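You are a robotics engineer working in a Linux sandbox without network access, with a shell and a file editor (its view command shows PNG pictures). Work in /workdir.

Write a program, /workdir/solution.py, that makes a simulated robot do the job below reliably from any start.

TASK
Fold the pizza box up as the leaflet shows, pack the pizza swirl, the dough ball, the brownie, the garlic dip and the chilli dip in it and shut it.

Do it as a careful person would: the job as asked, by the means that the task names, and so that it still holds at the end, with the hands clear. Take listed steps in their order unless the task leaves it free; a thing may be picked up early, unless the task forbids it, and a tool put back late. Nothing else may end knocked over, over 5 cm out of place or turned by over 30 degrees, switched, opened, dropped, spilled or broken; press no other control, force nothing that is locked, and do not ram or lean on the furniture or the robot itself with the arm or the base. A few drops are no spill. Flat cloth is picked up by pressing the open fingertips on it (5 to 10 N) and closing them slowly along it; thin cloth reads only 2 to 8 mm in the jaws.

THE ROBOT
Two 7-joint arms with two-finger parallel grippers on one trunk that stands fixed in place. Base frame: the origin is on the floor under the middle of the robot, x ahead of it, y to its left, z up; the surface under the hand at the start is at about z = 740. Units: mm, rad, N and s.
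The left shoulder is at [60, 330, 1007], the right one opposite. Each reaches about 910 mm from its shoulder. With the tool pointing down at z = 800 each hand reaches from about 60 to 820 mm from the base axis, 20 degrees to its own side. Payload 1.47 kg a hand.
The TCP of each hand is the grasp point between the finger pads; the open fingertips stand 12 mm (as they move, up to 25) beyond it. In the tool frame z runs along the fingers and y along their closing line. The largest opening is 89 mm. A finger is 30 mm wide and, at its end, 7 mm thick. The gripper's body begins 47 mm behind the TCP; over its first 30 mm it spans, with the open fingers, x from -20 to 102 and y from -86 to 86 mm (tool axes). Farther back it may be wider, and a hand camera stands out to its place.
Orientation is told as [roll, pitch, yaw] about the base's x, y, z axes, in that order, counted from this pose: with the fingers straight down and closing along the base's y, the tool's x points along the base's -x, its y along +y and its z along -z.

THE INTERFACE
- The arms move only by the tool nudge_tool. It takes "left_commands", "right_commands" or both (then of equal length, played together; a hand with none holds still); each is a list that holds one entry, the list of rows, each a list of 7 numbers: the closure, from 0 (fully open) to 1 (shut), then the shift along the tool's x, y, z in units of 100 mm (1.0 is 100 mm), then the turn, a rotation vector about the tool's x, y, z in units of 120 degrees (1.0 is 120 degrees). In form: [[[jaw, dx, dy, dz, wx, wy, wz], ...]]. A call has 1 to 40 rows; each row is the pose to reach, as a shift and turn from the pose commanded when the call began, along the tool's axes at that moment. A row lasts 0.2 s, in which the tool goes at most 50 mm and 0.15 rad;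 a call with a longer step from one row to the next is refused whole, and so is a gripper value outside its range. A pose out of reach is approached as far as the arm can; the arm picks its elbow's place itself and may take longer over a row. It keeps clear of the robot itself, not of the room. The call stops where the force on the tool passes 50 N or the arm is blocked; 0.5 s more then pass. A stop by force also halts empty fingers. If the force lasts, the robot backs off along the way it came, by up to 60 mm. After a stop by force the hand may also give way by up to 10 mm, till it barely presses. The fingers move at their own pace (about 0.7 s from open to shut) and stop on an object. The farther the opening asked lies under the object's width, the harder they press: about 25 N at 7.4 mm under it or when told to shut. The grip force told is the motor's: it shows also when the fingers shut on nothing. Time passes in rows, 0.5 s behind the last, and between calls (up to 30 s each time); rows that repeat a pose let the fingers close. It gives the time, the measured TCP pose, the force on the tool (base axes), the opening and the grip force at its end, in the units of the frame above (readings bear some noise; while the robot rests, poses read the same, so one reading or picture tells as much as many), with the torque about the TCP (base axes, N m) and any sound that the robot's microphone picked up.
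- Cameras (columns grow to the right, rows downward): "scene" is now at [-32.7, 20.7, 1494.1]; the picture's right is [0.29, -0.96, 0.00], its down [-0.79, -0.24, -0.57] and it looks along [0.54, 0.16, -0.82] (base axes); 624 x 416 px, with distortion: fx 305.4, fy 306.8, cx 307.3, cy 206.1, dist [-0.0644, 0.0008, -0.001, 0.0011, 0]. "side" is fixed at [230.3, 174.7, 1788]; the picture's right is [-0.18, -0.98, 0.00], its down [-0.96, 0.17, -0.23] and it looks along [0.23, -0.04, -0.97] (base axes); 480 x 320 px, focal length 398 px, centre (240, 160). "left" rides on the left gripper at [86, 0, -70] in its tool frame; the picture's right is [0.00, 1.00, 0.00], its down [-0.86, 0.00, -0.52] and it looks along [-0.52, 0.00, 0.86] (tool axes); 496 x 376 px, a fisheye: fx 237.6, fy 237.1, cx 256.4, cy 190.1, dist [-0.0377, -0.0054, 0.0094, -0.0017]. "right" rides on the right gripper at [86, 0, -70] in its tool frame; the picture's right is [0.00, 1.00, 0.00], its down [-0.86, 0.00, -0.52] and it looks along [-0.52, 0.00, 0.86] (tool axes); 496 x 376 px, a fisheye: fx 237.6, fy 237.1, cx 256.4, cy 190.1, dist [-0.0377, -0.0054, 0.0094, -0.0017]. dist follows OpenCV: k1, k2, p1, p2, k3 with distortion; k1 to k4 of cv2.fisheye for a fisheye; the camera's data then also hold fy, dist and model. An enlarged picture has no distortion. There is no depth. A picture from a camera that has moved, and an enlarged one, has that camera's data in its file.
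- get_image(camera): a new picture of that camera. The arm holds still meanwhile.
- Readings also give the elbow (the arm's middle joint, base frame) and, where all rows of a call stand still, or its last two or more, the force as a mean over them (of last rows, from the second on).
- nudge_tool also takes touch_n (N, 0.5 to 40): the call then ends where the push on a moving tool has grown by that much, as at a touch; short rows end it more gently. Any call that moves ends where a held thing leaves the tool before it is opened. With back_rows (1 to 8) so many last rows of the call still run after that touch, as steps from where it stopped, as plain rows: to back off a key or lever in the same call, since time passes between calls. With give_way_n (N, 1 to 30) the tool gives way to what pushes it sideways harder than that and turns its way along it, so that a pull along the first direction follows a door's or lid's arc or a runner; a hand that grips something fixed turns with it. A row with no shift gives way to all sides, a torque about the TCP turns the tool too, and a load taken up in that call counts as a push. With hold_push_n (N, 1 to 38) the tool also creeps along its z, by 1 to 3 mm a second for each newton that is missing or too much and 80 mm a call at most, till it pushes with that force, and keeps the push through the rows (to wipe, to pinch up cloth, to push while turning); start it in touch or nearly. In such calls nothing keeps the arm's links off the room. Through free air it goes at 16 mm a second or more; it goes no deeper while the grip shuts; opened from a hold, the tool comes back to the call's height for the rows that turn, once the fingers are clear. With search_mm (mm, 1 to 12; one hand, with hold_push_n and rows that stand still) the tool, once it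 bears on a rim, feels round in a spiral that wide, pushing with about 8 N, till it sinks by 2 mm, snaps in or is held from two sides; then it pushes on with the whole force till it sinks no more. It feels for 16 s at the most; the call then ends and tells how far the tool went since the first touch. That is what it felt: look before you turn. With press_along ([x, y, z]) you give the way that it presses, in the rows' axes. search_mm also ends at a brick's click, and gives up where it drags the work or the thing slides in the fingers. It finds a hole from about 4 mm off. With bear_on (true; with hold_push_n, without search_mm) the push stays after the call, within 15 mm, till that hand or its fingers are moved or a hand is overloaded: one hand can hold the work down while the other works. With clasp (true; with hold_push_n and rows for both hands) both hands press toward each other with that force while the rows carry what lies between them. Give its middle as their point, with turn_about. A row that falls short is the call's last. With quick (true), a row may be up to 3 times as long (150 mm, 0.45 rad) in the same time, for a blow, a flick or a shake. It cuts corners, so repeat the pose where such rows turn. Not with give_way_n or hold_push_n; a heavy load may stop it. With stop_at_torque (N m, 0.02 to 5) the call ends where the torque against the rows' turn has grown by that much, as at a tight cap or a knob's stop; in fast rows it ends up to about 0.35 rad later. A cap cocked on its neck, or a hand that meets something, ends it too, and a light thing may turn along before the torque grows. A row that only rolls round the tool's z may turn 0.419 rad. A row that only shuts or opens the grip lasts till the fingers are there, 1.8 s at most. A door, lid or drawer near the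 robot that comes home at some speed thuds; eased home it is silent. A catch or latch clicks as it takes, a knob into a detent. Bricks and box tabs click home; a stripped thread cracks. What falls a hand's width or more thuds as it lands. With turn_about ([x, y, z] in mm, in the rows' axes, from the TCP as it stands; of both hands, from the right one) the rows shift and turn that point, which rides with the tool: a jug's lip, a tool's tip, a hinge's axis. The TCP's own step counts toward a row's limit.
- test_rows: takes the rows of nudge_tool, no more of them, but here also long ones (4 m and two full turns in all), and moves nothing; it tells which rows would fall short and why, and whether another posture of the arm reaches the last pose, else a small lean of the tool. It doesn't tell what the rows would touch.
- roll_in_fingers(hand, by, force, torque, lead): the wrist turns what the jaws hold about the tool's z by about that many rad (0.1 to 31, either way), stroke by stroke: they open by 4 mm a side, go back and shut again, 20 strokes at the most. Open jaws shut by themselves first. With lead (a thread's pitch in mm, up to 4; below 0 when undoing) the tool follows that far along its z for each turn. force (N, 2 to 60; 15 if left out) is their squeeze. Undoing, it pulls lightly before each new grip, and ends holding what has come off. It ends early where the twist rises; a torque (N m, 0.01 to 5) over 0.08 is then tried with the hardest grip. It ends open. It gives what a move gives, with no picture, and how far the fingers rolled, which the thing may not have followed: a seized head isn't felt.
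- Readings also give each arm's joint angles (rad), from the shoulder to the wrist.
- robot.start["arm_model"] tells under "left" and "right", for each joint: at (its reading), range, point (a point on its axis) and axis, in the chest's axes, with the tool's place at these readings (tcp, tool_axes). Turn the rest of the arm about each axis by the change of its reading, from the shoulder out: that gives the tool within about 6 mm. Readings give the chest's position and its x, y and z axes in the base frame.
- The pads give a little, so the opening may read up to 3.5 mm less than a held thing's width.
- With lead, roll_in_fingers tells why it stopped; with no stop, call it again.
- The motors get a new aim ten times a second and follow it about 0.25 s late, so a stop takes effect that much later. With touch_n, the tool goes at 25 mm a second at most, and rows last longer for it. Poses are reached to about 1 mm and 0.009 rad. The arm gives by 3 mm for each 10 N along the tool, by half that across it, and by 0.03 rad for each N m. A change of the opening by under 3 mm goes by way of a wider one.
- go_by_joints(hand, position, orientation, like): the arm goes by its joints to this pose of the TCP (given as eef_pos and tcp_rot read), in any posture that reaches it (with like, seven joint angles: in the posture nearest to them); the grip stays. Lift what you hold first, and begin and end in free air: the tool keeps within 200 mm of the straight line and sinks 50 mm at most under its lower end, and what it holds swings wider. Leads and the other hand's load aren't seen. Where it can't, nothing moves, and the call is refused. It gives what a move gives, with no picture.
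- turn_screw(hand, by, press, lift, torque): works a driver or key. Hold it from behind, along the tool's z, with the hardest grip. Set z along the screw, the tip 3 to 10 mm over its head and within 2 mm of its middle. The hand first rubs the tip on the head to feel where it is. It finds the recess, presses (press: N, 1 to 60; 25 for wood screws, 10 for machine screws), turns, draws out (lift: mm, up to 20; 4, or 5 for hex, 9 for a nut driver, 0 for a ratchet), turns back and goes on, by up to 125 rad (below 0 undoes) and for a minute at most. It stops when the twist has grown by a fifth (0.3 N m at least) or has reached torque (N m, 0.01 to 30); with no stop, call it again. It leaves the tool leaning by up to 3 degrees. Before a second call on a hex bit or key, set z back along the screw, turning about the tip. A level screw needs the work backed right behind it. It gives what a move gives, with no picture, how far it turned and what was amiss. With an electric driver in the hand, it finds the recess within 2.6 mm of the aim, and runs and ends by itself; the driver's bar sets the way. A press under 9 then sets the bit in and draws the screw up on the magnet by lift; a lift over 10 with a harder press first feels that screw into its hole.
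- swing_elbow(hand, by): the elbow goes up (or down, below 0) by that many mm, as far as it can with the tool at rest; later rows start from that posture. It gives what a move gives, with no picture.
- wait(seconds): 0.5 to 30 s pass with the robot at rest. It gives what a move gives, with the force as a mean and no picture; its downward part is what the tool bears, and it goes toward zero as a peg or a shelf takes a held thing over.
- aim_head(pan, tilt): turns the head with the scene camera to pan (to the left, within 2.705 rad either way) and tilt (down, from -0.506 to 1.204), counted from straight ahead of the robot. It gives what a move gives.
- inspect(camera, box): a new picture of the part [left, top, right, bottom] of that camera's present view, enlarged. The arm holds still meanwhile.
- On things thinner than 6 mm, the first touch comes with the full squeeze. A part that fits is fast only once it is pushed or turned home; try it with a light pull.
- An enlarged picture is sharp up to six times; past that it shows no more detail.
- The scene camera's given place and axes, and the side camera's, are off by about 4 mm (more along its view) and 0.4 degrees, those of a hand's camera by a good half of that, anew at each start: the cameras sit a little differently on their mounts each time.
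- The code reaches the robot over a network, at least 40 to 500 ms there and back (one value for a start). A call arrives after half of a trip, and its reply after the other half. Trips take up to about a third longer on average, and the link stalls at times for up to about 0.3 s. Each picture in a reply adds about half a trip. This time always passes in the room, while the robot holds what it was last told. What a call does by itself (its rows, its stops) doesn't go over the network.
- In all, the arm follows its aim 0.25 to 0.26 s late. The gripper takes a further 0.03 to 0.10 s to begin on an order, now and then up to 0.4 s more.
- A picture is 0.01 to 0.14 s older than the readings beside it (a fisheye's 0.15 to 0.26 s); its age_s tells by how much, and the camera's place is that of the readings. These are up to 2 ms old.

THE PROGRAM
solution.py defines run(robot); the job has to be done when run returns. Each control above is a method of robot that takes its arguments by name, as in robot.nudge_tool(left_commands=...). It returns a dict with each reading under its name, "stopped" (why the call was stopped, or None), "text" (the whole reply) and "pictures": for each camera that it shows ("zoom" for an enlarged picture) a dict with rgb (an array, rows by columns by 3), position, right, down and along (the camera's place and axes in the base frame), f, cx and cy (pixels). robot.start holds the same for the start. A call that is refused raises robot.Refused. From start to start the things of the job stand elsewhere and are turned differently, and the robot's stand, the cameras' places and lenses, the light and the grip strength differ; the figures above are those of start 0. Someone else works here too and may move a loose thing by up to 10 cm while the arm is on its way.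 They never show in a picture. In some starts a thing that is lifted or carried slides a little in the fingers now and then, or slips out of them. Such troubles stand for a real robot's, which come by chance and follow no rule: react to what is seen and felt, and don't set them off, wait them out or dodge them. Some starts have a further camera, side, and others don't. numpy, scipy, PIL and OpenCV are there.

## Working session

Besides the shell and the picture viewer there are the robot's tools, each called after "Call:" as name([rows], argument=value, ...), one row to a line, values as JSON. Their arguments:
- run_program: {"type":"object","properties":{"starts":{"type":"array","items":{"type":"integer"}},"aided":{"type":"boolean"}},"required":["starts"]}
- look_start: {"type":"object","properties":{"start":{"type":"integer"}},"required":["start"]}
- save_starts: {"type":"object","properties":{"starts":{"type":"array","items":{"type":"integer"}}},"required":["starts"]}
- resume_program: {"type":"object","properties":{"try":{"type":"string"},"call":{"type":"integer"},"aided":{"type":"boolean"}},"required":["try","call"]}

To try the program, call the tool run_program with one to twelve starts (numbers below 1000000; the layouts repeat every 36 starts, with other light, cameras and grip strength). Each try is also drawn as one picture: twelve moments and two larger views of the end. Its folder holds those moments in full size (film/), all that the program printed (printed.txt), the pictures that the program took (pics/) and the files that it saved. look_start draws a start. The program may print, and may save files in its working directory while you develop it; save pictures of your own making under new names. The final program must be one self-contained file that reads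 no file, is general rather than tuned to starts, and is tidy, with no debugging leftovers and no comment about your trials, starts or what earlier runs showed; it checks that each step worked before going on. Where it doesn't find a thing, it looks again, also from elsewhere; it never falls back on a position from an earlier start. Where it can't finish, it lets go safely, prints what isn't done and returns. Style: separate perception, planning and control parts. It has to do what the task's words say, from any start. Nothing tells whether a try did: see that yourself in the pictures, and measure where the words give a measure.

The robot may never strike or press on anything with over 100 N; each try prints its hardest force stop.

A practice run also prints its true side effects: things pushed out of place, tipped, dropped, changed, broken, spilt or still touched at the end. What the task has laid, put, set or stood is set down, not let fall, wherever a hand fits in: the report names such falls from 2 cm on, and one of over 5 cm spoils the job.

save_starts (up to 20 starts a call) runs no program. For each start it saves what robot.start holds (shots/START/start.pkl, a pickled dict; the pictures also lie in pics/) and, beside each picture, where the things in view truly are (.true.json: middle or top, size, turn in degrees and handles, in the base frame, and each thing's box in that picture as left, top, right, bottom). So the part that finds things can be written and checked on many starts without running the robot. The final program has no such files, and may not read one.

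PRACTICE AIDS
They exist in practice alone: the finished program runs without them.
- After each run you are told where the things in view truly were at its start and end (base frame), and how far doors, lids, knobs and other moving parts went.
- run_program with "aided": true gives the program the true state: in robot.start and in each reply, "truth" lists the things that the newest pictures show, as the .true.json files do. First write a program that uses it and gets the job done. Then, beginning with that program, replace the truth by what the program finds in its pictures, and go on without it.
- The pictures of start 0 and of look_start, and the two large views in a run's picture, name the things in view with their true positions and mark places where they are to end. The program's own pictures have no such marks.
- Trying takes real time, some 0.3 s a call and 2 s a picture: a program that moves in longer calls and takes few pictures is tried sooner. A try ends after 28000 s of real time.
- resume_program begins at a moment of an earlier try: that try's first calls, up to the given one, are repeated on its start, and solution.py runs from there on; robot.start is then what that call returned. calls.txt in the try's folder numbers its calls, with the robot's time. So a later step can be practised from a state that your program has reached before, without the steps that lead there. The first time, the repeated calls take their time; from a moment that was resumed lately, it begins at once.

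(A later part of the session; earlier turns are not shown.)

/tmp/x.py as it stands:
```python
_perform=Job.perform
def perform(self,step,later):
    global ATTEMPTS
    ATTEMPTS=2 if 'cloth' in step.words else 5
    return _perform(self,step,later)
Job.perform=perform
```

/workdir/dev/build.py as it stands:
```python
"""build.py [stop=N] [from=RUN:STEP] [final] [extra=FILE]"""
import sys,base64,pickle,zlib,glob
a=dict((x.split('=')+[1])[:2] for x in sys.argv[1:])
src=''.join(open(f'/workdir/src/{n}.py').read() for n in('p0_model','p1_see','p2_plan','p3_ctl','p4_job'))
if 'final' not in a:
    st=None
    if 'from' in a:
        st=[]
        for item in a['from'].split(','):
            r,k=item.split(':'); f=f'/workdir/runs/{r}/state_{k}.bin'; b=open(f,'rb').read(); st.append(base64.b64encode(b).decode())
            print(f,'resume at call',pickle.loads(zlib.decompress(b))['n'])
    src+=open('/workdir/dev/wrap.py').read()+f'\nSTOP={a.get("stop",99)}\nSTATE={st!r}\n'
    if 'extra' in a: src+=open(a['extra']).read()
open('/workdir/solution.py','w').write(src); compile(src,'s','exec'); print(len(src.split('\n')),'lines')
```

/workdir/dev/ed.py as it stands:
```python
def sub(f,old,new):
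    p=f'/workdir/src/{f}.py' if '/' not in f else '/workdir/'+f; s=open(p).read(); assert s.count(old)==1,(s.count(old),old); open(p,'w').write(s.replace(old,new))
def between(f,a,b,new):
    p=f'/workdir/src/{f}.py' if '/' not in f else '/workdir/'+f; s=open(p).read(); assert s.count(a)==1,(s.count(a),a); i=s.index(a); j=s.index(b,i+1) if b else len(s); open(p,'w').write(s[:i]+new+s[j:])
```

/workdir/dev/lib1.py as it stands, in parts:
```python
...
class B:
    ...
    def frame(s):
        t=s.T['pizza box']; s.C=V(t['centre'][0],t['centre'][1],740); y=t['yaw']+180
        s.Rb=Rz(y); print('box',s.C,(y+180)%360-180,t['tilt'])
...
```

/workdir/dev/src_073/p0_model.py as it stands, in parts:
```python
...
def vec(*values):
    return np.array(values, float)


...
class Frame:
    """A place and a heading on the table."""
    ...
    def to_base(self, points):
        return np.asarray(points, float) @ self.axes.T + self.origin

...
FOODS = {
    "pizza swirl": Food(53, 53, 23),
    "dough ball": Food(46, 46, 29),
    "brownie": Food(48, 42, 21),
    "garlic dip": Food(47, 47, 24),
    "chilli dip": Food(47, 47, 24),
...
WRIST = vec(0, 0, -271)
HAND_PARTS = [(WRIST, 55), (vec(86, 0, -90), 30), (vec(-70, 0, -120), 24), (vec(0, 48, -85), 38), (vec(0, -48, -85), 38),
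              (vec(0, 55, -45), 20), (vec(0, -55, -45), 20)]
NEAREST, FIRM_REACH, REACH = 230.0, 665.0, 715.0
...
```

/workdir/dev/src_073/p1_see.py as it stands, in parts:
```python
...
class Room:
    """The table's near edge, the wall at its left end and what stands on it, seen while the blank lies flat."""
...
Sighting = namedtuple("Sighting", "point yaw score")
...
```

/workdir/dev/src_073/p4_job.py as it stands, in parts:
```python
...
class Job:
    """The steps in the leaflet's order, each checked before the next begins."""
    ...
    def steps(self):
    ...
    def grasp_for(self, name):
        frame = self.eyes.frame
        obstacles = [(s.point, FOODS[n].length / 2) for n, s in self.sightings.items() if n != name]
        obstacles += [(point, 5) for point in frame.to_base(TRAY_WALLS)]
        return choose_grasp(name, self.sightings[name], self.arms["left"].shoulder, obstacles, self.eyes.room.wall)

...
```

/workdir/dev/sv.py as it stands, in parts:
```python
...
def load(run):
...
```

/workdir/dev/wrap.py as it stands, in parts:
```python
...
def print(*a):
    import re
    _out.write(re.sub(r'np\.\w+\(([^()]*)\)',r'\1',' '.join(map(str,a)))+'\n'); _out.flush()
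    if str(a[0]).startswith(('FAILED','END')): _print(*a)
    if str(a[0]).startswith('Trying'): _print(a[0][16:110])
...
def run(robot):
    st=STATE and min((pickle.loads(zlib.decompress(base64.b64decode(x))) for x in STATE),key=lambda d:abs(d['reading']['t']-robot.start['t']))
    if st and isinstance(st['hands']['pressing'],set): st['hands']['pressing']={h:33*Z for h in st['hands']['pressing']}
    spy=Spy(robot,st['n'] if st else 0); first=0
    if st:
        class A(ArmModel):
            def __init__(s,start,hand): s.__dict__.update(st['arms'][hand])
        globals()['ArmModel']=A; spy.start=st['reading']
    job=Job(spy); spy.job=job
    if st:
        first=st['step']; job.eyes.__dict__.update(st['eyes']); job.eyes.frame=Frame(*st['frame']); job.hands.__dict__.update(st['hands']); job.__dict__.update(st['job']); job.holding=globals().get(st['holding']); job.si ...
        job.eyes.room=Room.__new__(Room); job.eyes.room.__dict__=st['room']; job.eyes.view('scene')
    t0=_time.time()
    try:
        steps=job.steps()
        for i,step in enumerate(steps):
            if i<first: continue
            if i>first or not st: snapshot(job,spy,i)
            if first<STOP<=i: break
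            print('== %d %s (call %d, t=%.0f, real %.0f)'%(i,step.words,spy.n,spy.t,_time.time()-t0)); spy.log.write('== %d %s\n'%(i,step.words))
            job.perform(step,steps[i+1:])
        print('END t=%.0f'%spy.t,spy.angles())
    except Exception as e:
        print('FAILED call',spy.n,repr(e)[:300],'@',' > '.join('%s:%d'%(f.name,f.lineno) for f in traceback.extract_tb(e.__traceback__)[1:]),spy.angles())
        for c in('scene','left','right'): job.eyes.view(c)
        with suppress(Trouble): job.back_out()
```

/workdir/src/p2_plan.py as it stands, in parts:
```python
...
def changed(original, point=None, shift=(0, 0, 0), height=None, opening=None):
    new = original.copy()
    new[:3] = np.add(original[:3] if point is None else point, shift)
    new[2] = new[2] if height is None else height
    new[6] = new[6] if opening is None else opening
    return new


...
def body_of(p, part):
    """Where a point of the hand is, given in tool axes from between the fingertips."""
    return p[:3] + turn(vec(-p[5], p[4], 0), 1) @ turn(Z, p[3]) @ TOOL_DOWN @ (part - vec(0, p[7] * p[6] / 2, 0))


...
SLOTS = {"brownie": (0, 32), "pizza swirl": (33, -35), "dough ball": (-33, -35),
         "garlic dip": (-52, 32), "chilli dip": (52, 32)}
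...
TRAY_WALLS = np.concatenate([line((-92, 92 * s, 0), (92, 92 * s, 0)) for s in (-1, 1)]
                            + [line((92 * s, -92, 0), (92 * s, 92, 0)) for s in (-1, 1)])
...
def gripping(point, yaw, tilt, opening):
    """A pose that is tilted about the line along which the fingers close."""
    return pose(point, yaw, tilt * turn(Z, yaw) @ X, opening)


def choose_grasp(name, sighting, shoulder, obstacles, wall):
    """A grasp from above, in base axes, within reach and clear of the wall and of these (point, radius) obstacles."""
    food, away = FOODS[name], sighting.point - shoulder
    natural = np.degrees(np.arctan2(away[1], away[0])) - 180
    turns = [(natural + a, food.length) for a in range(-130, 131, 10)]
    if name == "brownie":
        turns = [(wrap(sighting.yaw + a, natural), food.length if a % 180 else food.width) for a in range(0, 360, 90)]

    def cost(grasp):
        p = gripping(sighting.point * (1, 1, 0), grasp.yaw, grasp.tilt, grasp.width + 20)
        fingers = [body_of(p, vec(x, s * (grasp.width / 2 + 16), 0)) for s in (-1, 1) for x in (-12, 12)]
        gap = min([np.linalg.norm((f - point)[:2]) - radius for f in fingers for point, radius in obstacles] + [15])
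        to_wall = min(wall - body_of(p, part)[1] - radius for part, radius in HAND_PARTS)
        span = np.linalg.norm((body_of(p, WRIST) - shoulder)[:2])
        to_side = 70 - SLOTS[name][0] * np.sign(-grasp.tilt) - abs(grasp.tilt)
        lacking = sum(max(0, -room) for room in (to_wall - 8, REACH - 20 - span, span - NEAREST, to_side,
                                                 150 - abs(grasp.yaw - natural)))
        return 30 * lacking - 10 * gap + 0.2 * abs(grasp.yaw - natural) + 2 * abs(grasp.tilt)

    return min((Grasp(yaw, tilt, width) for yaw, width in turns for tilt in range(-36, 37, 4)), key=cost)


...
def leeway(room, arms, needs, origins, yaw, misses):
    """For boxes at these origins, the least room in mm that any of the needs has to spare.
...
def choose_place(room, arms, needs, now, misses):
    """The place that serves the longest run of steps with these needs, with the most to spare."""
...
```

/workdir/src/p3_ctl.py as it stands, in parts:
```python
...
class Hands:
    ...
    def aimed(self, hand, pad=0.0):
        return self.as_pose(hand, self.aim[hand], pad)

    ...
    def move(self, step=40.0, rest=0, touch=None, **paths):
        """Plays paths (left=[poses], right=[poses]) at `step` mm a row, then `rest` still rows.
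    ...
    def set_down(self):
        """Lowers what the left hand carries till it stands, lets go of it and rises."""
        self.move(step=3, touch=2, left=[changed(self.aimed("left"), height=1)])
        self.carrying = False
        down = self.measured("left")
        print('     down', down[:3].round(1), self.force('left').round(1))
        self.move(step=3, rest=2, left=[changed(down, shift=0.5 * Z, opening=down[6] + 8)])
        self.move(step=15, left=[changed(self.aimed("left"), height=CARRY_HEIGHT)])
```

```bash
cd /workdir && for s in 36 42 44 46 50 52; do echo "=== $s"; grep -h "pick\|grip\|Trying\|in box\|  down" runs/073_start$s/out.txt | sed 's/Sighting(point=array//; s/Grasp//' | cut -c1-150; done
```

```text
=== 36
   pick pizza swirl ([441. , 376. , 762.6]), yaw=0, score=0.8660205) (yaw=-173.13232878299792, tilt=0, width=53) 10.1
     grip 52.0 13.9 [-1.  -0.5  0.5]
     down [ 31.  -34.8   7. ] [ 0.6 -0.2  0.8]
     in box (array([ 31., -35.,  16.]), 0.73)
   pick dough ball ([538., 371., 766.]), yaw=0, score=0.9136711) (yaw=-175.11042500454573, tilt=0, width=46) 10.3
     grip 40.5 0.1 [ 0.6 -0.8  0.2]
     grip 35.5 0.1 [-0.3  0.4  0. ]
     grip 31.5 0.0 [-0.2 -0.1 -0.2]
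Trying again to pack the dough ball: the dough ball is not between the fingers
   pick dough ball ([510., 376., 766.]), yaw=0, score=0.7614973) (yaw=-174.17725753297285, tilt=0, width=46) 10.4
     grip 45.4 10.7 [-0.1 -0.9  0.1]
     down [-31.9 -35.5   8.1] [-0.1  1.  -0.2]
     in box (array([-35., -34.,  19.]), 0.62)
   pick brownie ([628. , 365. , 761.5]), yaw=96, score=0.8052399) (yaw=-174.00000000000003, tilt=0, width=48) 10.1
     grip 48.2 16.6 [ 0.1 -0.4 -0.8]
     down [-0.3 32.6  6.7] [-0.6 -0.2  1.3]
     in box (array([ 2., 33., 15.]), 0.87)
   pick garlic dip ([494., 451., 774.]), yaw=0, score=0.7900486) (yaw=-164.43709424737867, tilt=0, width=47) 10.2
     grip 46.4 13.5 [ 0.2 -0.4 -0.9]
     down [-52.   32.1   7. ] [1.1 0.5 0.9]
     in box (array([-52.,  33.,  27.]), 0.82)
   pick chilli dip ([589., 445., 774.]), yaw=0, score=0.9071522) (yaw=-167.74781499604043, tilt=0, width=47) 10.2
     grip 46.5 13.9 [-0.1 -0.6 -0.5]
     down [53.1 32.3  5.9] [ 0.2 -0.3  0.5]
     in box (array([54., 32., 27.]), 0.88)
=== 42
   pick pizza swirl ([289. , 505. , 762.6]), yaw=0, score=0.75040585) (yaw=-142.63275564877318, tilt=0, width=53) 10.0
     grip 53.0 15.2 [ 1.7 -0.7  0.8]
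     down [ 34. -34.   9.] [-0.4  0.5  0.2]
     in box (array([ 33., -35.,  16.]), 0.73)
   pick dough ball ([385., 507., 766.]), yaw=0, score=0.89406204) (yaw=-151.44640712136024, tilt=0, width=46) 10.3
     grip 45.3 14.1 [-0.1 -0.3  0. ]
     down [-34.6 -33.1   7.7] [0.8 0.3 2.5]
     in box (array([-36., -32.,  19.]), 0.72)
   pick brownie ([476. , 503. , 761.5]), yaw=96, score=0.8467624) (yaw=-173.99999999999997, tilt=0, width=48) 10.0
     grip 47.8 19.1 [-0.4 -0.2  1.1]
     down [-1.2 32.7 13.5] [0.2 0.3 0.5]
     in box (array([-0., 33., 15.]), 0.9)
   pick garlic dip ([337., 584., 774.]), yaw=0, score=0.85355204) (yaw=-137.49236401901942, tilt=0, width=47) 10.3
     grip 46.0 14.5 [ 0.5 -0.3  0.3]
Trying again to pack the garlic dip: it has slipped out of the fingers
   pick garlic dip ([351., 508., 774.]), yaw=0, score=0.82251173) (yaw=-148.5664510857023, tilt=0, width=47) 10.4
     grip 46.2 15.7 [-0.8  0.2 -0.3]
     down [-52.6  31.4   8.1] [-0.3  0.1 -0.1]
     in box (array([-53.,  31.,  27.]), 0.87)
   pick chilli dip ([433., 583., 774.]), yaw=0, score=0.89836144) (yaw=-145.86548727178615, tilt=0, width=47) 10.1
     grip 46.3 14.1 [-0.4 -0.8  0.5]
     down [52.7 32.2  8.9] [-1.1 -0.   0.3]
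     in box (array([53., 31., 27.]), 0.89)
=== 44
   pick pizza swirl ([423. , 500. , 762.6]), yaw=0, score=0.83386624) (yaw=-154.89932440610085, tilt=0, width=53) 10.2
     grip 52.7 15.8 [-0.2  0.2  0.3]
     down [ 31.7 -34.7   8.9] [ 0.1 -1.   0.6]
     in box (array([ 31., -35.,  16.]), 0.74)
   pick dough ball ([519., 509., 766.]), yaw=0, score=0.9099465) (yaw=-158.69107368087143, tilt=0, width=46) 10.3
     grip 45.4 15.3 [-0.1 -0.   1.5]
     down [-33.1 -34.8   7.2] [-0.2  0.2  0.2]
     in box (array([-35., -33.,  19.]), 0.71)
   pick brownie ([608. , 513. , 761.5]), yaw=102, score=0.8026079) (yaw=-167.99999999999994, tilt=0, width=48) 31.2
Trying again to pack the brownie: the fingers came down on the brownie
   pick brownie ([627. , 536. , 761.5]), yaw=102, score=0.7815375) (yaw=-168.00000000000003, tilt=0, width=48) 10.1
     grip 47.8 17.1 [-0.2  0.1  0.2]
     down [ 0.2 32.3  8.6] [-0.8  0.1  1.3]
     in box (array([-1., 34., 15.]), 0.88)
   pick garlic dip ([463., 583., 774.]), yaw=0, score=0.8531206) (yaw=-227.87334120426578, tilt=-12, width=47) 10.3
     grip 46.4 18.1 [ 0.2 -0.5 -0.7]
     down [-52.5  32.2  10.7] [-0.8  0.2  1.4]
     in box (array([-52.,  33.,  27.]), 0.81)
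   pick chilli dip ([559., 589., 774.]), yaw=0, score=0.8787317) (yaw=-232.56427317801186, tilt=-16, width=47) 10.3
     grip 46.4 17.8 [-1.   0.6  0.3]
     down [52.  32.4 13.1] [ 1.2 -0.3  0.9]
     in box (array([54., 33., 27.]), 0.88)
=== 46
Trying again to fold up the back wall: stopped in row 1 (left hand): the force on the tool passed its limit at 50 N (the readings are from after the s
   pick pizza swirl ([365. , 507. , 762.6]), yaw=0, score=0.8373067) (yaw=-149.85816125891975, tilt=0, width=53) 10.3
     grip 52.7 16.7 [ 0.1 -0.2 -0.4]
Trying again to pack the pizza swirl: it has slipped out of the fingers
   pick pizza swirl ([426. , 255. , 762.6]), yaw=0, score=0.8598822) (yaw=-271.5655946576435, tilt=0, width=53) 3.2
     grip 52.8 15.7 [-0.1  0.5  1.1]
     down [ 33.2 -34.2   8.6] [ 0.3 -0.3 -0.1]
     in box (array([ 33., -35.,  16.]), 0.77)
   pick dough ball ([462., 507., 766.]), yaw=0, score=0.9128416) (yaw=-156.22424078478147, tilt=0, width=46) 10.3
     grip 45.1 12.9 [ 0.8 -0.   0.1]
     down [-31.2 -35.1   7.9] [-0.6  0.  -0.5]
     in box (array([-32., -34.,  19.]), 0.75)
   pick brownie ([550. , 503. , 761.5]), yaw=96, score=0.76681024) (yaw=-174.0, tilt=0, width=48) 10.5
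     grip 48.2 16.4 [-0.1  0.5  0.2]
     down [ 0.1 31.2  8.3] [0.2 0.2 0.7]
     in box (array([ 2., 31., 15.]), 0.87)
   pick garlic dip ([413., 586., 774.]), yaw=0, score=0.890125) (yaw=-234.03927429356565, tilt=-16, width=47) 10.5
     grip 46.9 16.2 [-0.1  0.4  0.8]
     down [-52.7  31.2  11.9] [-0.1  0.1  0.6]
     in box (array([-54.,  32.,  27.]), 0.85)
   pick chilli dip ([509., 584., 774.]), yaw=0, score=0.888223) (yaw=-230.49342501402057, tilt=-12, width=47) 10.2
     grip 46.3 16.3 [-0.1 -0.4  0.8]
     down [51.5 31.9 16.6] [-0.  -0.5  0. ]
     in box (array([50., 30., 27.]), 0.86)
=== 50
   pick pizza swirl ([347. , 492. , 762.6]), yaw=0, score=0.8330866) (yaw=-150.5655567326887, tilt=0, width=53) 10.2
     grip 52.8 13.9 [-0.1 -0.1 -0.1]
     down [ 32.9 -35.6   8.7] [-0.2 -0.1  0.2]
     in box (array([ 32., -37.,  16.]), 0.78)
   pick dough ball ([444., 484., 766.]), yaw=0, score=0.93156207) (yaw=-158.1523116800402, tilt=0, width=46) 30.7
Trying again to pack the dough ball: the fingers came down on the dough ball
   pick dough ball ([398., 511., 766.]), yaw=0, score=0.9242136) (yaw=-121.83787176125674, tilt=0, width=46) 10.1
     grip 45.1 11.4 [ 0.3 -0.3  0.4]
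     down [-34.2 -34.6   8.2] [-0.7  0.6  1.7]
     in box (array([-36., -32.,  19.]), 0.61)
   pick brownie ([533. , 470. , 761.5]), yaw=93, score=0.7861111) (yaw=-177.00000000000006, tilt=0, width=48) 10.1
     grip 48.0 15.6 [-0.2  0.5  0.2]
     down [-0.  31.5  8.6] [-1.1  0.1 -0.2]
     in box (array([ 2., 32., 15.]), 0.87)
   pick garlic dip ([402., 566., 774.]), yaw=0, score=0.86609817) (yaw=-145.39988450141195, tilt=4, width=47) 10.3
     grip 46.3 12.8 [-0.7  1.  -0.6]
     down [-51.   32.6   9. ] [ 0.1 -0.6  0.8]
     in box (array([-53.,  33.,  27.]), 0.89)
   pick chilli dip ([498., 555., 774.]), yaw=0, score=0.90240717) (yaw=-152.81581221057283, tilt=0, width=47) 10.2
     grip 46.2 13.9 [0.7 0.6 0.3]
     down [50.8 31.8  7.2] [-0.1 -0.5  0.3]
     in box (array([51., 31., 27.]), 0.87)
=== 52
   pick pizza swirl ([397. , 455. , 762.6]), yaw=0, score=0.8419608) (yaw=-159.65858665192, tilt=0, width=53) 10.3
     grip 52.0 16.2 [-0.5 -0.3  0.4]
     down [ 35.5 -34.2   8. ] [ 0.2 -0.7  0.6]
     in box (array([ 35., -36.,  16.]), 0.77)
   pick dough ball ([493., 448., 766.]), yaw=0, score=0.9248631) (yaw=-164.76504166891567, tilt=0, width=46) 10.1
     grip 45.5 13.1 [0.6 0.3 0. ]
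     down [-32.2 -36.8   7.9] [-0.4 -1.3  0.2]
     in box (array([-32., -37.,  19.]), 0.69)
   pick brownie ([582. , 437. , 761.5]), yaw=93, score=0.81167805) (yaw=-176.99999999999997, tilt=0, width=48) 30.8
Trying again to pack the brownie: the fingers came down on the brownie
   pick brownie ([603. , 458. , 761.5]), yaw=93, score=0.8273592) (yaw=-177.00000000000006, tilt=0, width=48) 10.2
     grip 48.1 16.9 [-0.1 -0.9  0.4]
     down [-1.7 31.2  7.2] [ 0.6 -0.1  0.1]
     in box (array([ 1., 32., 15.]), 0.88)
   pick garlic dip ([453., 531., 774.]), yaw=0, score=0.89234215) (yaw=-232.91815688108412, tilt=-12, width=47) 10.1
     grip 46.1 15.9 [-1.   0.4 -0.1]
     down [-51.9  31.9  11.9] [0.2 0.  0.2]
     in box (array([-52.,  31.,  27.]), 0.89)
   pick chilli dip ([548., 520., 774.]), yaw=0, score=0.8956343) (yaw=-218.7330619402255, tilt=-4, width=47) 10.2
     grip 46.5 16.4 [ 0.5 -0.3 -0.4]
     down [52.2 31.5  9.4] [ 0.8 -0.2  0. ]
     in box (array([51., 30., 27.]), 0.88)
```

```bash
cd /workdir && python - <<'EOF'
exec(open('/workdir/dev/ed.py').read())
sub('p2_plan','''def choose_grasp(name, sighting, shoulder, obstacles, wall):
    """A grasp from above, in base axes, within reach and clear of the wall and of these (point, radius) obstacles."""
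''','''def choose_grasp(name, sighting, frame, shoulder, obstacles, wall):
    """A grasp in base axes, within reach here and over the box, clear of the wall and of these (point, radius) obstacles."""
''')
sub('p2_plan','''        span = np.linalg.norm((body_of(p, WRIST) - shoulder)[:2])
        to_side = 70 - SLOTS[name][0] * np.sign(-grasp.tilt) - abs(grasp.tilt)
        lacking = sum(max(0, -room) for room in (to_wall - 8, REACH - 20 - span, span - NEAREST, to_side,
                                                 150 - abs(grasp.yaw - natural)))
''','''        at_slot = frame.to_base(body_of(gripping((*SLOTS[name], 0), -180, grasp.tilt, grasp.width), WRIST))
        span, slot_span = (np.linalg.norm((wrist - shoulder)[:2]) for wrist in (body_of(p, WRIST), at_slot))
        to_side = 70 - SLOTS[name][0] * np.sign(-grasp.tilt) - abs(grasp.tilt)
        lacking = sum(max(0, -room) for room in (to_wall - 8, REACH - 20 - span, span - NEAREST, REACH - slot_span,
                                                 slot_span - NEAREST - 30, to_side, 150 - abs(grasp.yaw - natural)))
''')
sub('p4_job','''choose_grasp(name, self.sightings[name], self.arms''','''choose_grasp(name, self.sightings[name], frame, self.arms''')
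sub('p3_ctl','''        self.move(step=3, touch=2, left=[changed(self.aimed("left"), height=1)])
''','''        with suppress(Trouble):
            self.move(step=3, touch=2, left=[changed(self.aimed("left"), height=1)])
''')
EOF
cat > dev/y3.py <<'EOF'
import pickle,json,glob,sys
exec(''.join(open(f'src/{n}.py').read() for n in ('p0_model','p1_see','p2_plan','p3_ctl','p4_job')))
rooms=pickle.load(open('dev/rooms.pkl','rb')); s=pickle.load(open('shots/2/start.pkl','rb'))
class R: start=s
job=Job(R); arms=job.arms; steps=job.steps(); sh=arms['left'].shoulder
for i in map(int,sys.argv[1:] or range(36)):
    d,f=rooms[i]; room=Room.__new__(Room); room.__dict__=d; now=Frame(*f)
    for k,st in enumerate(steps):
        if not st.needs or k>16: continue
        m=lambda fr:leeway(room,arms,st.needs,fr.origin[None],fr.yaw,0)[0]
        if m(now)>-7: continue
        g=choose_place(room,arms,[x.needs for x in steps[k:17] if x.needs],now,0)
        if m(now)<=m(g)-6: now=g
    seen={}
    for fn in glob.glob(f'shots/{i}/pics/*.true.json'):
        t=json.load(open(fn)); t=t if isinstance(t,list) else t.get('things',t)
        for x in t:
            if x['name'] in FOODS: seen[x['name']]=Sighting(vec(*x['centre']),x['yaw'],1)
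    out=f'{i} w{room.wall:.0f} box {now.x:.0f},{now.y:.0f},{now.yaw:.0f}'
    for n in FOODS:
        if n not in seen: continue
        me=seen.pop(n); ob=[(v.point,FOODS[k].length/2) for k,v in seen.items()]+[(p,5) for p in now.to_base(TRAY_WALLS)]
        g=choose_grasp(n,me,now,sh,ob,room.wall); p=gripping(me.point*(1,1,0),g.yaw,g.tilt,g.width+20)
        a=np.linalg.norm((body_of(p,WRIST)-sh)[:2]); b=np.linalg.norm((now.to_base(body_of(gripping((*SLOTS[n],0),-180,g.tilt,g.width),WRIST))-sh)[:2])
        w=min(room.wall-body_of(p,part)[1]-r for part,r in HAND_PARTS)
        out+=f' | {n[:3]} {g.yaw:.0f}/{g.tilt} {a:.0f},{b:.0f} w{w:.0f}'
    print(out,flush=True)
EOF
timeout 550 python dev/y3.py
```

```text
0 w554 box 425,110,0 | piz -173/0 384,473 w91 | dou -175/0 477,419 w97 | bro -176/0 571,411 w104 | gar -164/0 449,365 w18 | chi -168/0 541,457 w24
1 w652 box 410,210,0 | piz -223/-12 571,466 w10 | dou -149/4 441,336 w9 | bro -164/0 375,361 w14 | gar -160/0 483,311 w72 | chi -157/0 389,412 w87
2 w604 box 515,165,-4 | piz -165/0 411,526 w81 | dou -170/0 497,464 w101 | bro -185/0 586,476 w121 | gar -159/0 491,426 w17 | chi -165/0 574,527 w37
3 w656 box 390,215,0 | piz -156/0 411,393 w75 | dou -160/0 500,333 w70 | bro -169/0 592,340 w63 | gar -219/-8 500,326 w9 | chi -224/-12 594,446 w11
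4 w556 box 420,105,-8 | piz -173/0 424,469 w91 | dou -175/0 518,411 w94 | bro -174/0 613,413 w98 | gar -165/0 487,364 w17 | chi -168/0 580,462 w19
5 w554 box 400,110,0 | piz -172/0 349,452 w91 | dou -172/0 444,399 w80 | bro -165/0 539,389 w72 | gar -161/0 406,344 w11 | chi -224/0 499,435 w10
6 w700 box 445,270,-8 | piz -142/0 289,425 w112 | dou -152/0 368,359 w115 | bro -173/0 453,391 w111 | gar -138/0 375,339 w29 | chi -146/0 450,442 w40
7 w602 box 445,165,-4 | piz -159/0 314,462 w77 | dou -164/0 403,402 w78 | bro -173/0 495,409 w78 | gar -221/0 391,359 w9 | chi -147/4 458,442 w10
8 w652 box 420,205,-8 | piz -155/0 400,421 w71 | dou -159/0 490,358 w62 | bro -168/0 581,376 w54 | gar -228/-8 484,362 w8 | chi -233/-16 580,502 w13
9 w554 box 445,125,-8 | piz -163/0 317,480 w48 | dou -170/0 401,419 w72 | bro -187/0 489,426 w95 | gar -227/-12 422,430 w11 | chi -164/0 479,476 w10
10 w656 box 415,200,-8 | piz -150/0 354,419 w68 | dou -156/0 438,356 w67 | bro -173/0 525,373 w66 | gar -224/-12 449,377 w10 | chi -231/-8 523,462 w8
11 w606 box 461,121,-15 | piz -163/0 334,493 w97 | dou -166/0 428,429 w86 | bro -166/0 522,447 w77 | gar -154/0 400,395 w18 | chi -148/0 492,498 w10
12 w652 box 455,185,-8 | piz -162/0 399,461 w114 | dou -163/0 493,398 w96 | bro -161/0 587,415 w79 | gar -153/0 460,364 w32 | chi -156/0 553,467 w12
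13 w604 box 415,160,0 | piz -166/0 505,439 w68 | dou -161/0 420,382 w53 | bro -183/0 341,381 w32 | gar -173/0 432,333 w135 | chi -168/0 343,430 w118
14 w652 box 410,210,0 | piz -150/0 332,413 w78 | dou -158/0 413,353 w86 | bro -178/0 498,361 w94 | gar -146/4 398,293 w11 | chi -153/0 493,412 w16
15 w698 box 425,265,-8 | piz -146/0 380,406 w77 | dou -152/0 464,341 w72 | bro -170/0 550,371 w65 | gar -221/-8 472,357 w9 | chi -227/-8 551,461 w10
16 w604 box 490,175,-8 | piz -159/0 361,497 w64 | dou -165/0 448,434 w73 | bro -178/0 538,452 w81 | gar -223/-8 455,438 w9 | chi -149/4 505,484 w8
17 w652 box 410,210,0 | piz -229/-20 541,500 w11 | dou -146/8 389,319 w10 | bro -158/0 340,361 w21 | gar -157/0 454,311 w63 | chi -155/0 359,412 w87
18 w604 box 460,160,-8 | piz -167/16 683,406 w24 | dou -164/0 669,414 w10 | bro -268/-12 567,483 w16 | gar -172/0 690,377 w91 | chi -170/0 597,479 w81
19 w648 box 420,200,-8 | piz -157/0 424,423 w71 | dou -161/0 514,360 w66 | bro -169/0 606,378 w59 | gar -230/-8 506,363 w8 | chi -225/-12 606,485 w9
20 w652 box 405,215,-4 | piz -147/0 323,405 w69 | dou -154/0 407,343 w63 | bro -170/0 496,357 w55 | gar -231/-12 409,361 w9 | chi -228/-16 504,483 w11
21 w702 box 485,265,-4 | piz -154/0 318,467 w150 | dou -156/0 411,402 w126 | bro -158/0 505,429 w101 | gar -144/0 386,377 w63 | chi -148/0 476,481 w41
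22 w556 box 415,100,-8 | piz -174/0 358,468 w102 | dou -174/0 453,410 w90 | bro -165/0 548,411 w80 | gar -163/0 411,362 w21 | chi -155/0 506,459 w11
23 w704 box 415,275,0 | piz -145/0 372,398 w79 | dou -153/0 443,334 w95 | bro -182/0 523,356 w107 | gar -142/0 460,304 w8 | chi -150/0 529,408 w29
24 w606 box 450,160,-4 | piz -162/0 435,469 w60 | dou -166/0 525,408 w62 | bro -174/0 617,416 w64 | gar -226/-12 530,420 w9 | chi -230/-12 617,521 w13
25 w556 box 600,90,0 | piz -170/8 682,602 w18 | dou -170/0 625,577 w35 | bro -161/0 530,579 w55 | gar -177/0 679,530 w101 | chi -178/0 584,628 w120
26 w606 box 420,165,4 | piz -155/0 287,442 w74 | dou -163/0 372,387 w83 | bro -179/0 459,382 w93 | gar -149/4 352,319 w8 | chi -156/0 450,430 w14
27 w704 box 420,265,-8 | piz -156/0 433,402 w114 | dou -160/0 521,336 w113 | bro -172/0 611,366 w109 | gar -150/0 510,314 w38 | chi -154/0 596,418 w36
28 w654 box 490,220,-8 | piz -148/0 328,482 w72 | dou -159/0 397,417 w96 | bro -190/0 475,442 w123 | gar -146/0 418,390 w13 | chi -155/0 483,493 w38
29 w604 box 415,155,-8 | piz -162/0 326,439 w91 | dou -165/0 419,378 w83 | bro -168/0 513,387 w75 | gar -153/0 395,337 w12 | chi -147/4 466,419 w11
30 w604 box 445,170,-8 | piz -158/0 310,458 w76 | dou -163/0 401,396 w72 | bro -170/0 493,410 w68 | gar -230/-4 390,378 w8 | chi -225/-4 479,480 w8
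31 w700 box 415,255,-4 | piz -151/0 415,402 w92 | dou -156/0 502,337 w82 | bro -167/0 593,360 w71 | gar -145/0 491,308 w12 | chi -220/0 577,412 w8
32 w712 box 425,275,-4 | piz -149/0 481,406 w58 | dou -143/0 398,341 w64 | bro -167/0 321,368 w68 | gar -156/0 408,316 w137 | chi -151/0 319,420 w146
33 w606 box 465,165,-4 | piz -164/0 397,480 w86 | dou -167/0 489,419 w83 | bro -171/0 583,428 w81 | gar -157/0 466,378 w9 | chi -150/0 556,479 w9
34 w700 box 420,265,-8 | piz -237/-20 593,494 w9 | dou -232/-16 511,410 w8 | bro -259/-20 387,459 w15 | gar -152/0 508,314 w53 | chi -147/0 423,418 w61
35 w708 box 469,215,-17 | piz -151/0 433,458 w90 | dou -156/0 518,393 w89 | bro -173/0 606,427 w86 | gar -146/0 515,375 w14 | chi -152/0 596,478 w14
```

```bash
cd /workdir && python dev/build.py extra=/tmp/x.py; rm -rf dev/src_074; cp -r src dev/src_074
```

```text
1950 lines
```

Call:
run_program(starts=[92,94,95,96,101,102,103,105,107,106,93,98], aided=true)

```text
start 92: the program ran to its end; ended at 920 s after 451 calls; force stops 0; side effects: none; picture: runs/074_start92/film.png
truly, at the start (base frame, mm): pizza box middle [459.0, 193.0, 741.0], turned 171.0 degrees; pizza swirl middle [331.0, 505.0, 761.0], turned 92.0 degrees; pizza box inside top [459.0, 191.0, 743.0], turned 171.0 degrees; dough ball middle [426.0, 508.0, 764.0], turned 132.0 degrees; brownie middle [521.0, 512.0, 760.0], turned 100.0 degrees; garlic dip middle [375.0, 585.0, 762.0], turned -88.0 degrees; chilli dip middle [471.0, 588.0, 762.0], turned -68.0 degrees; pizza box back wall middle [441.0, 71.0, 741.0], turned to -0.0 degrees (shut 90.0, open 0.0); pizza box left back ear middle [557.0, 54.0, 741.0], turned to 0.0 degrees (shut 90.0, open 0.0); pizza box lid middle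 [423.0, -46.0, 741.0], turned to 0.0 degrees (shut 90.0, open 0.0); pizza box right back ear middle [324.0, 90.0, 741.0], turned to 0.0 degrees (shut 90.0, open 0.0); pizza box left side middle [576.0, 175.0, 741.0], turned to 0.0 degrees (shut 90.0, open 0.0); pizza box left lid wing middle [529.0, -66.0, 741.0], turned to 0.0 degrees (shut 90.0, open 0.0); pizza box right lid wing middle [315.0, -33.0, 741.0], turned to 0.0 degrees (shut 90.0, open 0.0); pizza box right side middle [343.0, 211.0, 741.0], turned to 0.0 degrees (shut 90.0, open 0.0); white serving board middle [425.0, 548.0, 745.0], turned -88.0 degrees
truly, at the end (base frame, mm): pizza box middle [413.0, 216.0, 741.0], turned 175.0 degrees; pizza swirl middle [442.0, 177.0, 754.0], turned 55.0 degrees; pizza box inside top [413.0, 214.0, 743.0], turned 175.0 degrees; dough ball middle [375.0, 186.0, 757.0], turned 101.0 degrees; brownie middle [420.0, 250.0, 753.0], turned 85.0 degrees; garlic dip middle [366.0, 253.0, 755.0], turned -43.0 degrees; chilli dip middle [470.0, 243.0, 755.0], turned -25.0 degrees; pizza box wall top middle [422.0, 309.0, 795.0], turned to 83.3 degrees (shut 90.0, open 0.0); pizza box front wall middle [422.0, 312.0, 768.0], turned to 89.5 degrees (shut 90.0, open 0.0); pizza box inner wall middle [422.0, 305.0, 769.0], turned to 95.9 degrees (shut 90.0, open 0.0); pizza box lid flap middle [421.0, 301.0, 766.0], turned to 85.5 degrees (shut 90.0, open 0.0); pizza box left front ear middle [484.0, 303.0, 768.0], turned to 89.6 degrees (shut 90.0, open 0.0); pizza box right front ear middle [360.0, 315.0, 768.0], turned to 89.6 degrees (shut 90.0, open 0.0); pizza box back wall middle [405.0, 119.0, 768.0], turned to 87.8 degrees (shut 90.0, open 0.0); pizza box right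 back ear middle [343.0, 129.0, 768.0], turned to 89.7 degrees (shut 90.0, open 0.0); pizza box left back ear middle [467.0, 117.0, 768.0], turned to 89.7 degrees (shut 90.0, open 0.0)
truly, parts that move: pizza box back wall turns from 90 (shut) to 0 (open) degrees: -0 at the start, -0.1 to 90.5 on the way, 87.8 at the end; pizza box left back ear turns from 90 (shut) to 0 (open) degrees: 0 at the start, -68.1 to 156.2 on the way, 89.7 at the end; pizza box lid turns from 90 (shut) to 0 (open) degrees: 0 at the start, -0.2 to 94.3 on the way, 94.3 at the end; pizza box right back ear turns from 90 (shut) to 0 (open) degrees: 0 at the start, -57 to 152.4 on the way, 89.7 at the end; pizza box left side turns from 90 (shut) to 0 (open) degrees: 0 at the start, 0 to 158 on the way, 89 at the end; pizza box left lid wing turns from 90 (shut) to 0 (open) degrees: 0 at the start, 0 to 160.8 on the way, 93.8 at the end; pizza box right lid wing turns from 90 (shut) to 0 (open) degrees: 0 at the start, 0 to 164.2 on the way, 95.8 at the end; pizza box right side turns from 90 (shut) to 0 (open) degrees: 0 at the start, 0 to 154.4 on the way, 89 at the end
END t=919 Fs=89 Ns=89 Ffe=90 Nfe=90 Fbe=90 Nbe=90 f1=90 f2=83 f3=96 k1=88 k2=94 k3=86 Fw=94 Nw=96

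start 94: the program ran to its end; ended at 985 s after 467 calls; force stops 0; side effects: none; picture: runs/074_start94/film.png
truly, at the start (base frame, mm): pizza box middle [535.0, 129.0, 741.0], turned -176.0 degrees; pizza swirl middle [416.0, 368.0, 761.0], turned 97.0 degrees; pizza box inside top [535.0, 127.0, 743.0], turned -176.0 degrees; dough ball middle [510.0, 380.0, 764.0], turned 137.0 degrees; brownie middle [604.0, 393.0, 760.0], turned 105.0 degrees; garlic dip middle [452.0, 452.0, 762.0], turned -83.0 degrees; chilli dip middle [548.0, 464.0, 762.0], turned -63.0 degrees; pizza box right back ear middle [425.0, -1.0, 741.0], turned to 0.0 degrees (shut 90.0, open 0.0); pizza box back wall middle [543.0, 6.0, 741.0], turned to -0.0 degrees (shut 90.0, open 0.0); pizza box right side middle [417.0, 121.0, 741.0], turned to 0.0 degrees (shut 90.0, open 0.0); pizza box right lid wing middle [443.0, -122.0, 741.0], turned to 0.0 degrees (shut 90.0, open 0.0); pizza box lid middle [550.0, -112.0, 741.0], turned to 0.0 degrees (shut 90.0, open 0.0); white serving board middle [505.0, 420.0, 745.0], turned -83.0 degrees; pizza box left back ear middle [661.0, 14.0, 741.0], turned to 0.0 degrees (shut 90.0, open 0.0); pizza box right front ear middle [410.0, 244.0, 741.0], turned to -0.0 degrees (shut 90.0, open 0.0); pizza box left side middle [653.0, 136.0, 741.0], turned to 0.0 degrees (shut 90.0, open 0.0)
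truly, at the end (base frame, mm): pizza box middle [421.0, 107.0, 741.0], turned 173.0 degrees; pizza swirl middle [449.0, 67.0, 754.0], turned 83.0 degrees; pizza box inside top [421.0, 105.0, 743.0], turned 173.0 degrees; dough ball middle [381.0, 76.0, 757.0], turned 124.0 degrees; brownie middle [429.0, 138.0, 753.0], turned 83.0 degrees; garlic dip middle [372.0, 146.0, 755.0], turned -107.0 degrees; chilli dip middle [475.0, 134.0, 755.0], turned -105.0 degrees; pizza box wall top middle [432.0, 200.0, 794.0], turned to 92.1 degrees (shut 90.0, open 0.0); pizza box front wall middle [433.0, 203.0, 768.0], turned to 89.5 degrees (shut 90.0, open 0.0); pizza box inner wall middle [432.0, 196.0, 768.0], turned to 87.1 degrees (shut 90.0, open 0.0); pizza box lid flap middle [431.0, 192.0, 766.0], turned to 85.5 degrees (shut 90.0, open 0.0); pizza box left front ear middle [494.0, 192.0, 768.0], turned to 89.6 degrees (shut 90.0, open 0.0); pizza box right front ear middle [371.0, 207.0, 768.0], turned to 89.6 degrees (shut 90.0, open 0.0); pizza box back wall middle [409.0, 10.0, 768.0], turned to 87.8 degrees (shut 90.0, open 0.0); pizza box right back ear middle [348.0, 22.0, 768.0], turned to 89.5 degrees (shut 90.0, open 0.0); pizza box left back ear middle [471.0, 7.0, 768.0], turned to 89.5 degrees (shut 90.0, open 0.0)
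truly, parts that move: pizza box right back ear turns from 90 (shut) to 0 (open) degrees: 0 at the start, -56.8 to 156.3 on the way, 89.5 at the end; pizza box back wall turns from 90 (shut) to 0 (open) degrees: -0 at the start, -0.1 to 90.5 on the way, 87.8 at the end; pizza box right side turns from 90 (shut) to 0 (open) degrees: 0 at the start, -0.1 to 154.2 on the way, 90.1 at the end; pizza box right lid wing turns from 90 (shut) to 0 (open) degrees: 0 at the start, -0.1 to 164.6 on the way, 96.5 at the end; pizza box lid turns from 90 (shut) to 0 (open) degrees: 0 at the start, -0.2 to 94.3 on the way, 94.3 at the end; pizza box left back ear turns from 90 (shut) to 0 (open) degrees: 0 at the start, -68.1 to 154.9 on the way, 89.5 at the end; pizza box right front ear turns from 90 (shut) to 0 (open) degrees: -0 at the start, -56.8 to 148.8 on the way, 89.6 at the end; pizza box left side turns from 90 (shut) to 0 (open) degrees: 0 at the start, 0 to 157.9 on the way, 90.2 at the end
END t=983 Fs=90 Ns=90 Ffe=90 Nfe=90 Fbe=90 Nbe=90 f1=90 f2=92 f3=87 k1=88 k2=94 k3=86 Fw=96 Nw=96

start 95: the program ran to its end; ended at 830 s after 485 calls; force stops 0; side effects: none; picture: runs/074_start95/film.png
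truly, at the start (base frame, mm): pizza box middle [427.0, 260.0, 741.0], turned 170.0 degrees; pizza swirl middle [363.0, 545.0, 761.0], turned 80.0 degrees; pizza box inside top [427.0, 258.0, 743.0], turned 170.0 degrees; dough ball middle [456.0, 528.0, 764.0], turned 120.0 degrees; brownie middle [550.0, 511.0, 760.0], turned 88.0 degrees; garlic dip middle [423.0, 613.0, 762.0], turned -100.0 degrees; chilli dip middle [517.0, 596.0, 762.0], turned -80.0 degrees; pizza box back wall middle [406.0, 138.0, 741.0], turned to -0.0 degrees (shut 90.0, open 0.0); pizza box left back ear middle [522.0, 119.0, 741.0], turned to 0.0 degrees (shut 90.0, open 0.0); pizza box left lid wing middle [491.0, 0.0, 741.0], turned to 0.0 degrees (shut 90.0, open 0.0); pizza box lid middle [386.0, 22.0, 741.0], turned to 0.0 degrees (shut 90.0, open 0.0); pizza box left side middle [544.0, 239.0, 741.0], turned to 0.0 degrees (shut 90.0, open 0.0); pizza box right lid wing middle [279.0, 37.0, 741.0], turned to 0.0 degrees (shut 90.0, open 0.0); pizza box right back ear middle [290.0, 160.0, 741.0], turned to 0.0 degrees (shut 90.0, open 0.0); pizza box lid flap middle [366.0, -90.0, 741.0], turned to 0.0 degrees (shut 90.0, open 0.0); pizza box right side middle [311.0, 280.0, 741.0], turned to 0.0 degrees (shut 90.0, open 0.0)
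truly, at the end (base frame, mm): pizza box middle [496.0, 270.0, 741.0], turned 172.0 degrees; pizza swirl middle [523.0, 232.0, 754.0], turned 37.0 degrees; pizza box inside top [495.0, 268.0, 743.0], turned 172.0 degrees; dough ball middle [455.0, 239.0, 757.0], turned 86.0 degrees; brownie middle [505.0, 303.0, 753.0], turned 82.0 degrees; garlic dip middle [447.0, 310.0, 755.0], turned -136.0 degrees; chilli dip middle [554.0, 295.0, 755.0], turned -118.0 degrees; pizza box wall top middle [508.0, 363.0, 795.0], turned to 87.1 degrees (shut 90.0, open 0.0); pizza box front wall middle [508.0, 366.0, 768.0], turned to 89.5 degrees (shut 90.0, open 0.0); pizza box inner wall middle [507.0, 359.0, 769.0], turned to 92.2 degrees (shut 90.0, open 0.0); pizza box lid flap middle [507.0, 354.0, 767.0], turned to 85.7 degrees (shut 90.0, open 0.0); pizza box left front ear middle [570.0, 354.0, 768.0], turned to 89.6 degrees (shut 90.0, open 0.0); pizza box right front ear middle [446.0, 371.0, 768.0], turned to 89.6 degrees (shut 90.0, open 0.0); pizza box back wall middle [483.0, 173.0, 768.0], turned to 87.7 degrees (shut 90.0, open 0.0); pizza box right back ear middle [421.0, 186.0, 768.0], turned to 89.6 degrees (shut 90.0, open 0.0); pizza box left back ear middle [545.0, 169.0, 768.0], turned to 89.6 degrees (shut 90.0, open 0.0)
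truly, parts that move: pizza box back wall turns from 90 (shut) to 0 (open) degrees: -0 at the start, -0.1 to 90.5 on the way, 87.7 at the end; pizza box left back ear turns from 90 (shut) to 0 (open) degrees: 0 at the start, -68 to 153.5 on the way, 89.6 at the end; pizza box left lid wing turns from 90 (shut) to 0 (open) degrees: 0 at the start, 0 to 161 on the way, 93.2 at the end; pizza box lid turns from 90 (shut) to 0 (open) degrees: 0 at the start, -0.2 to 94.1 on the way, 94 at the end; pizza box left side turns from 90 (shut) to 0 (open) degrees: 0 at the start, 0 to 157.6 on the way, 89.2 at the end; pizza box right lid wing turns from 90 (shut) to 0 (open) degrees: 0 at the start, 0 to 163.9 on the way, 94.7 at the end; pizza box right back ear turns from 90 (shut) to 0 (open) degrees: 0 at the start, -55.8 to 158.9 on the way, 89.6 at the end; pizza box lid flap turns from 90 (shut) to 0 (open) degrees: 0 at the start, 0 to 99.7 on the way, 85.7 at the end
END t=830 Fs=89 Ns=89 Ffe=90 Nfe=90 Fbe=90 Nbe=90 f1=90 f2=87 f3=92 k1=88 k2=94 k3=86 Fw=93 Nw=95

start 96: the program ran to its end; ended at 865 s after 450 calls; force stops 0; side effects: none; picture: runs/074_start96/film.png
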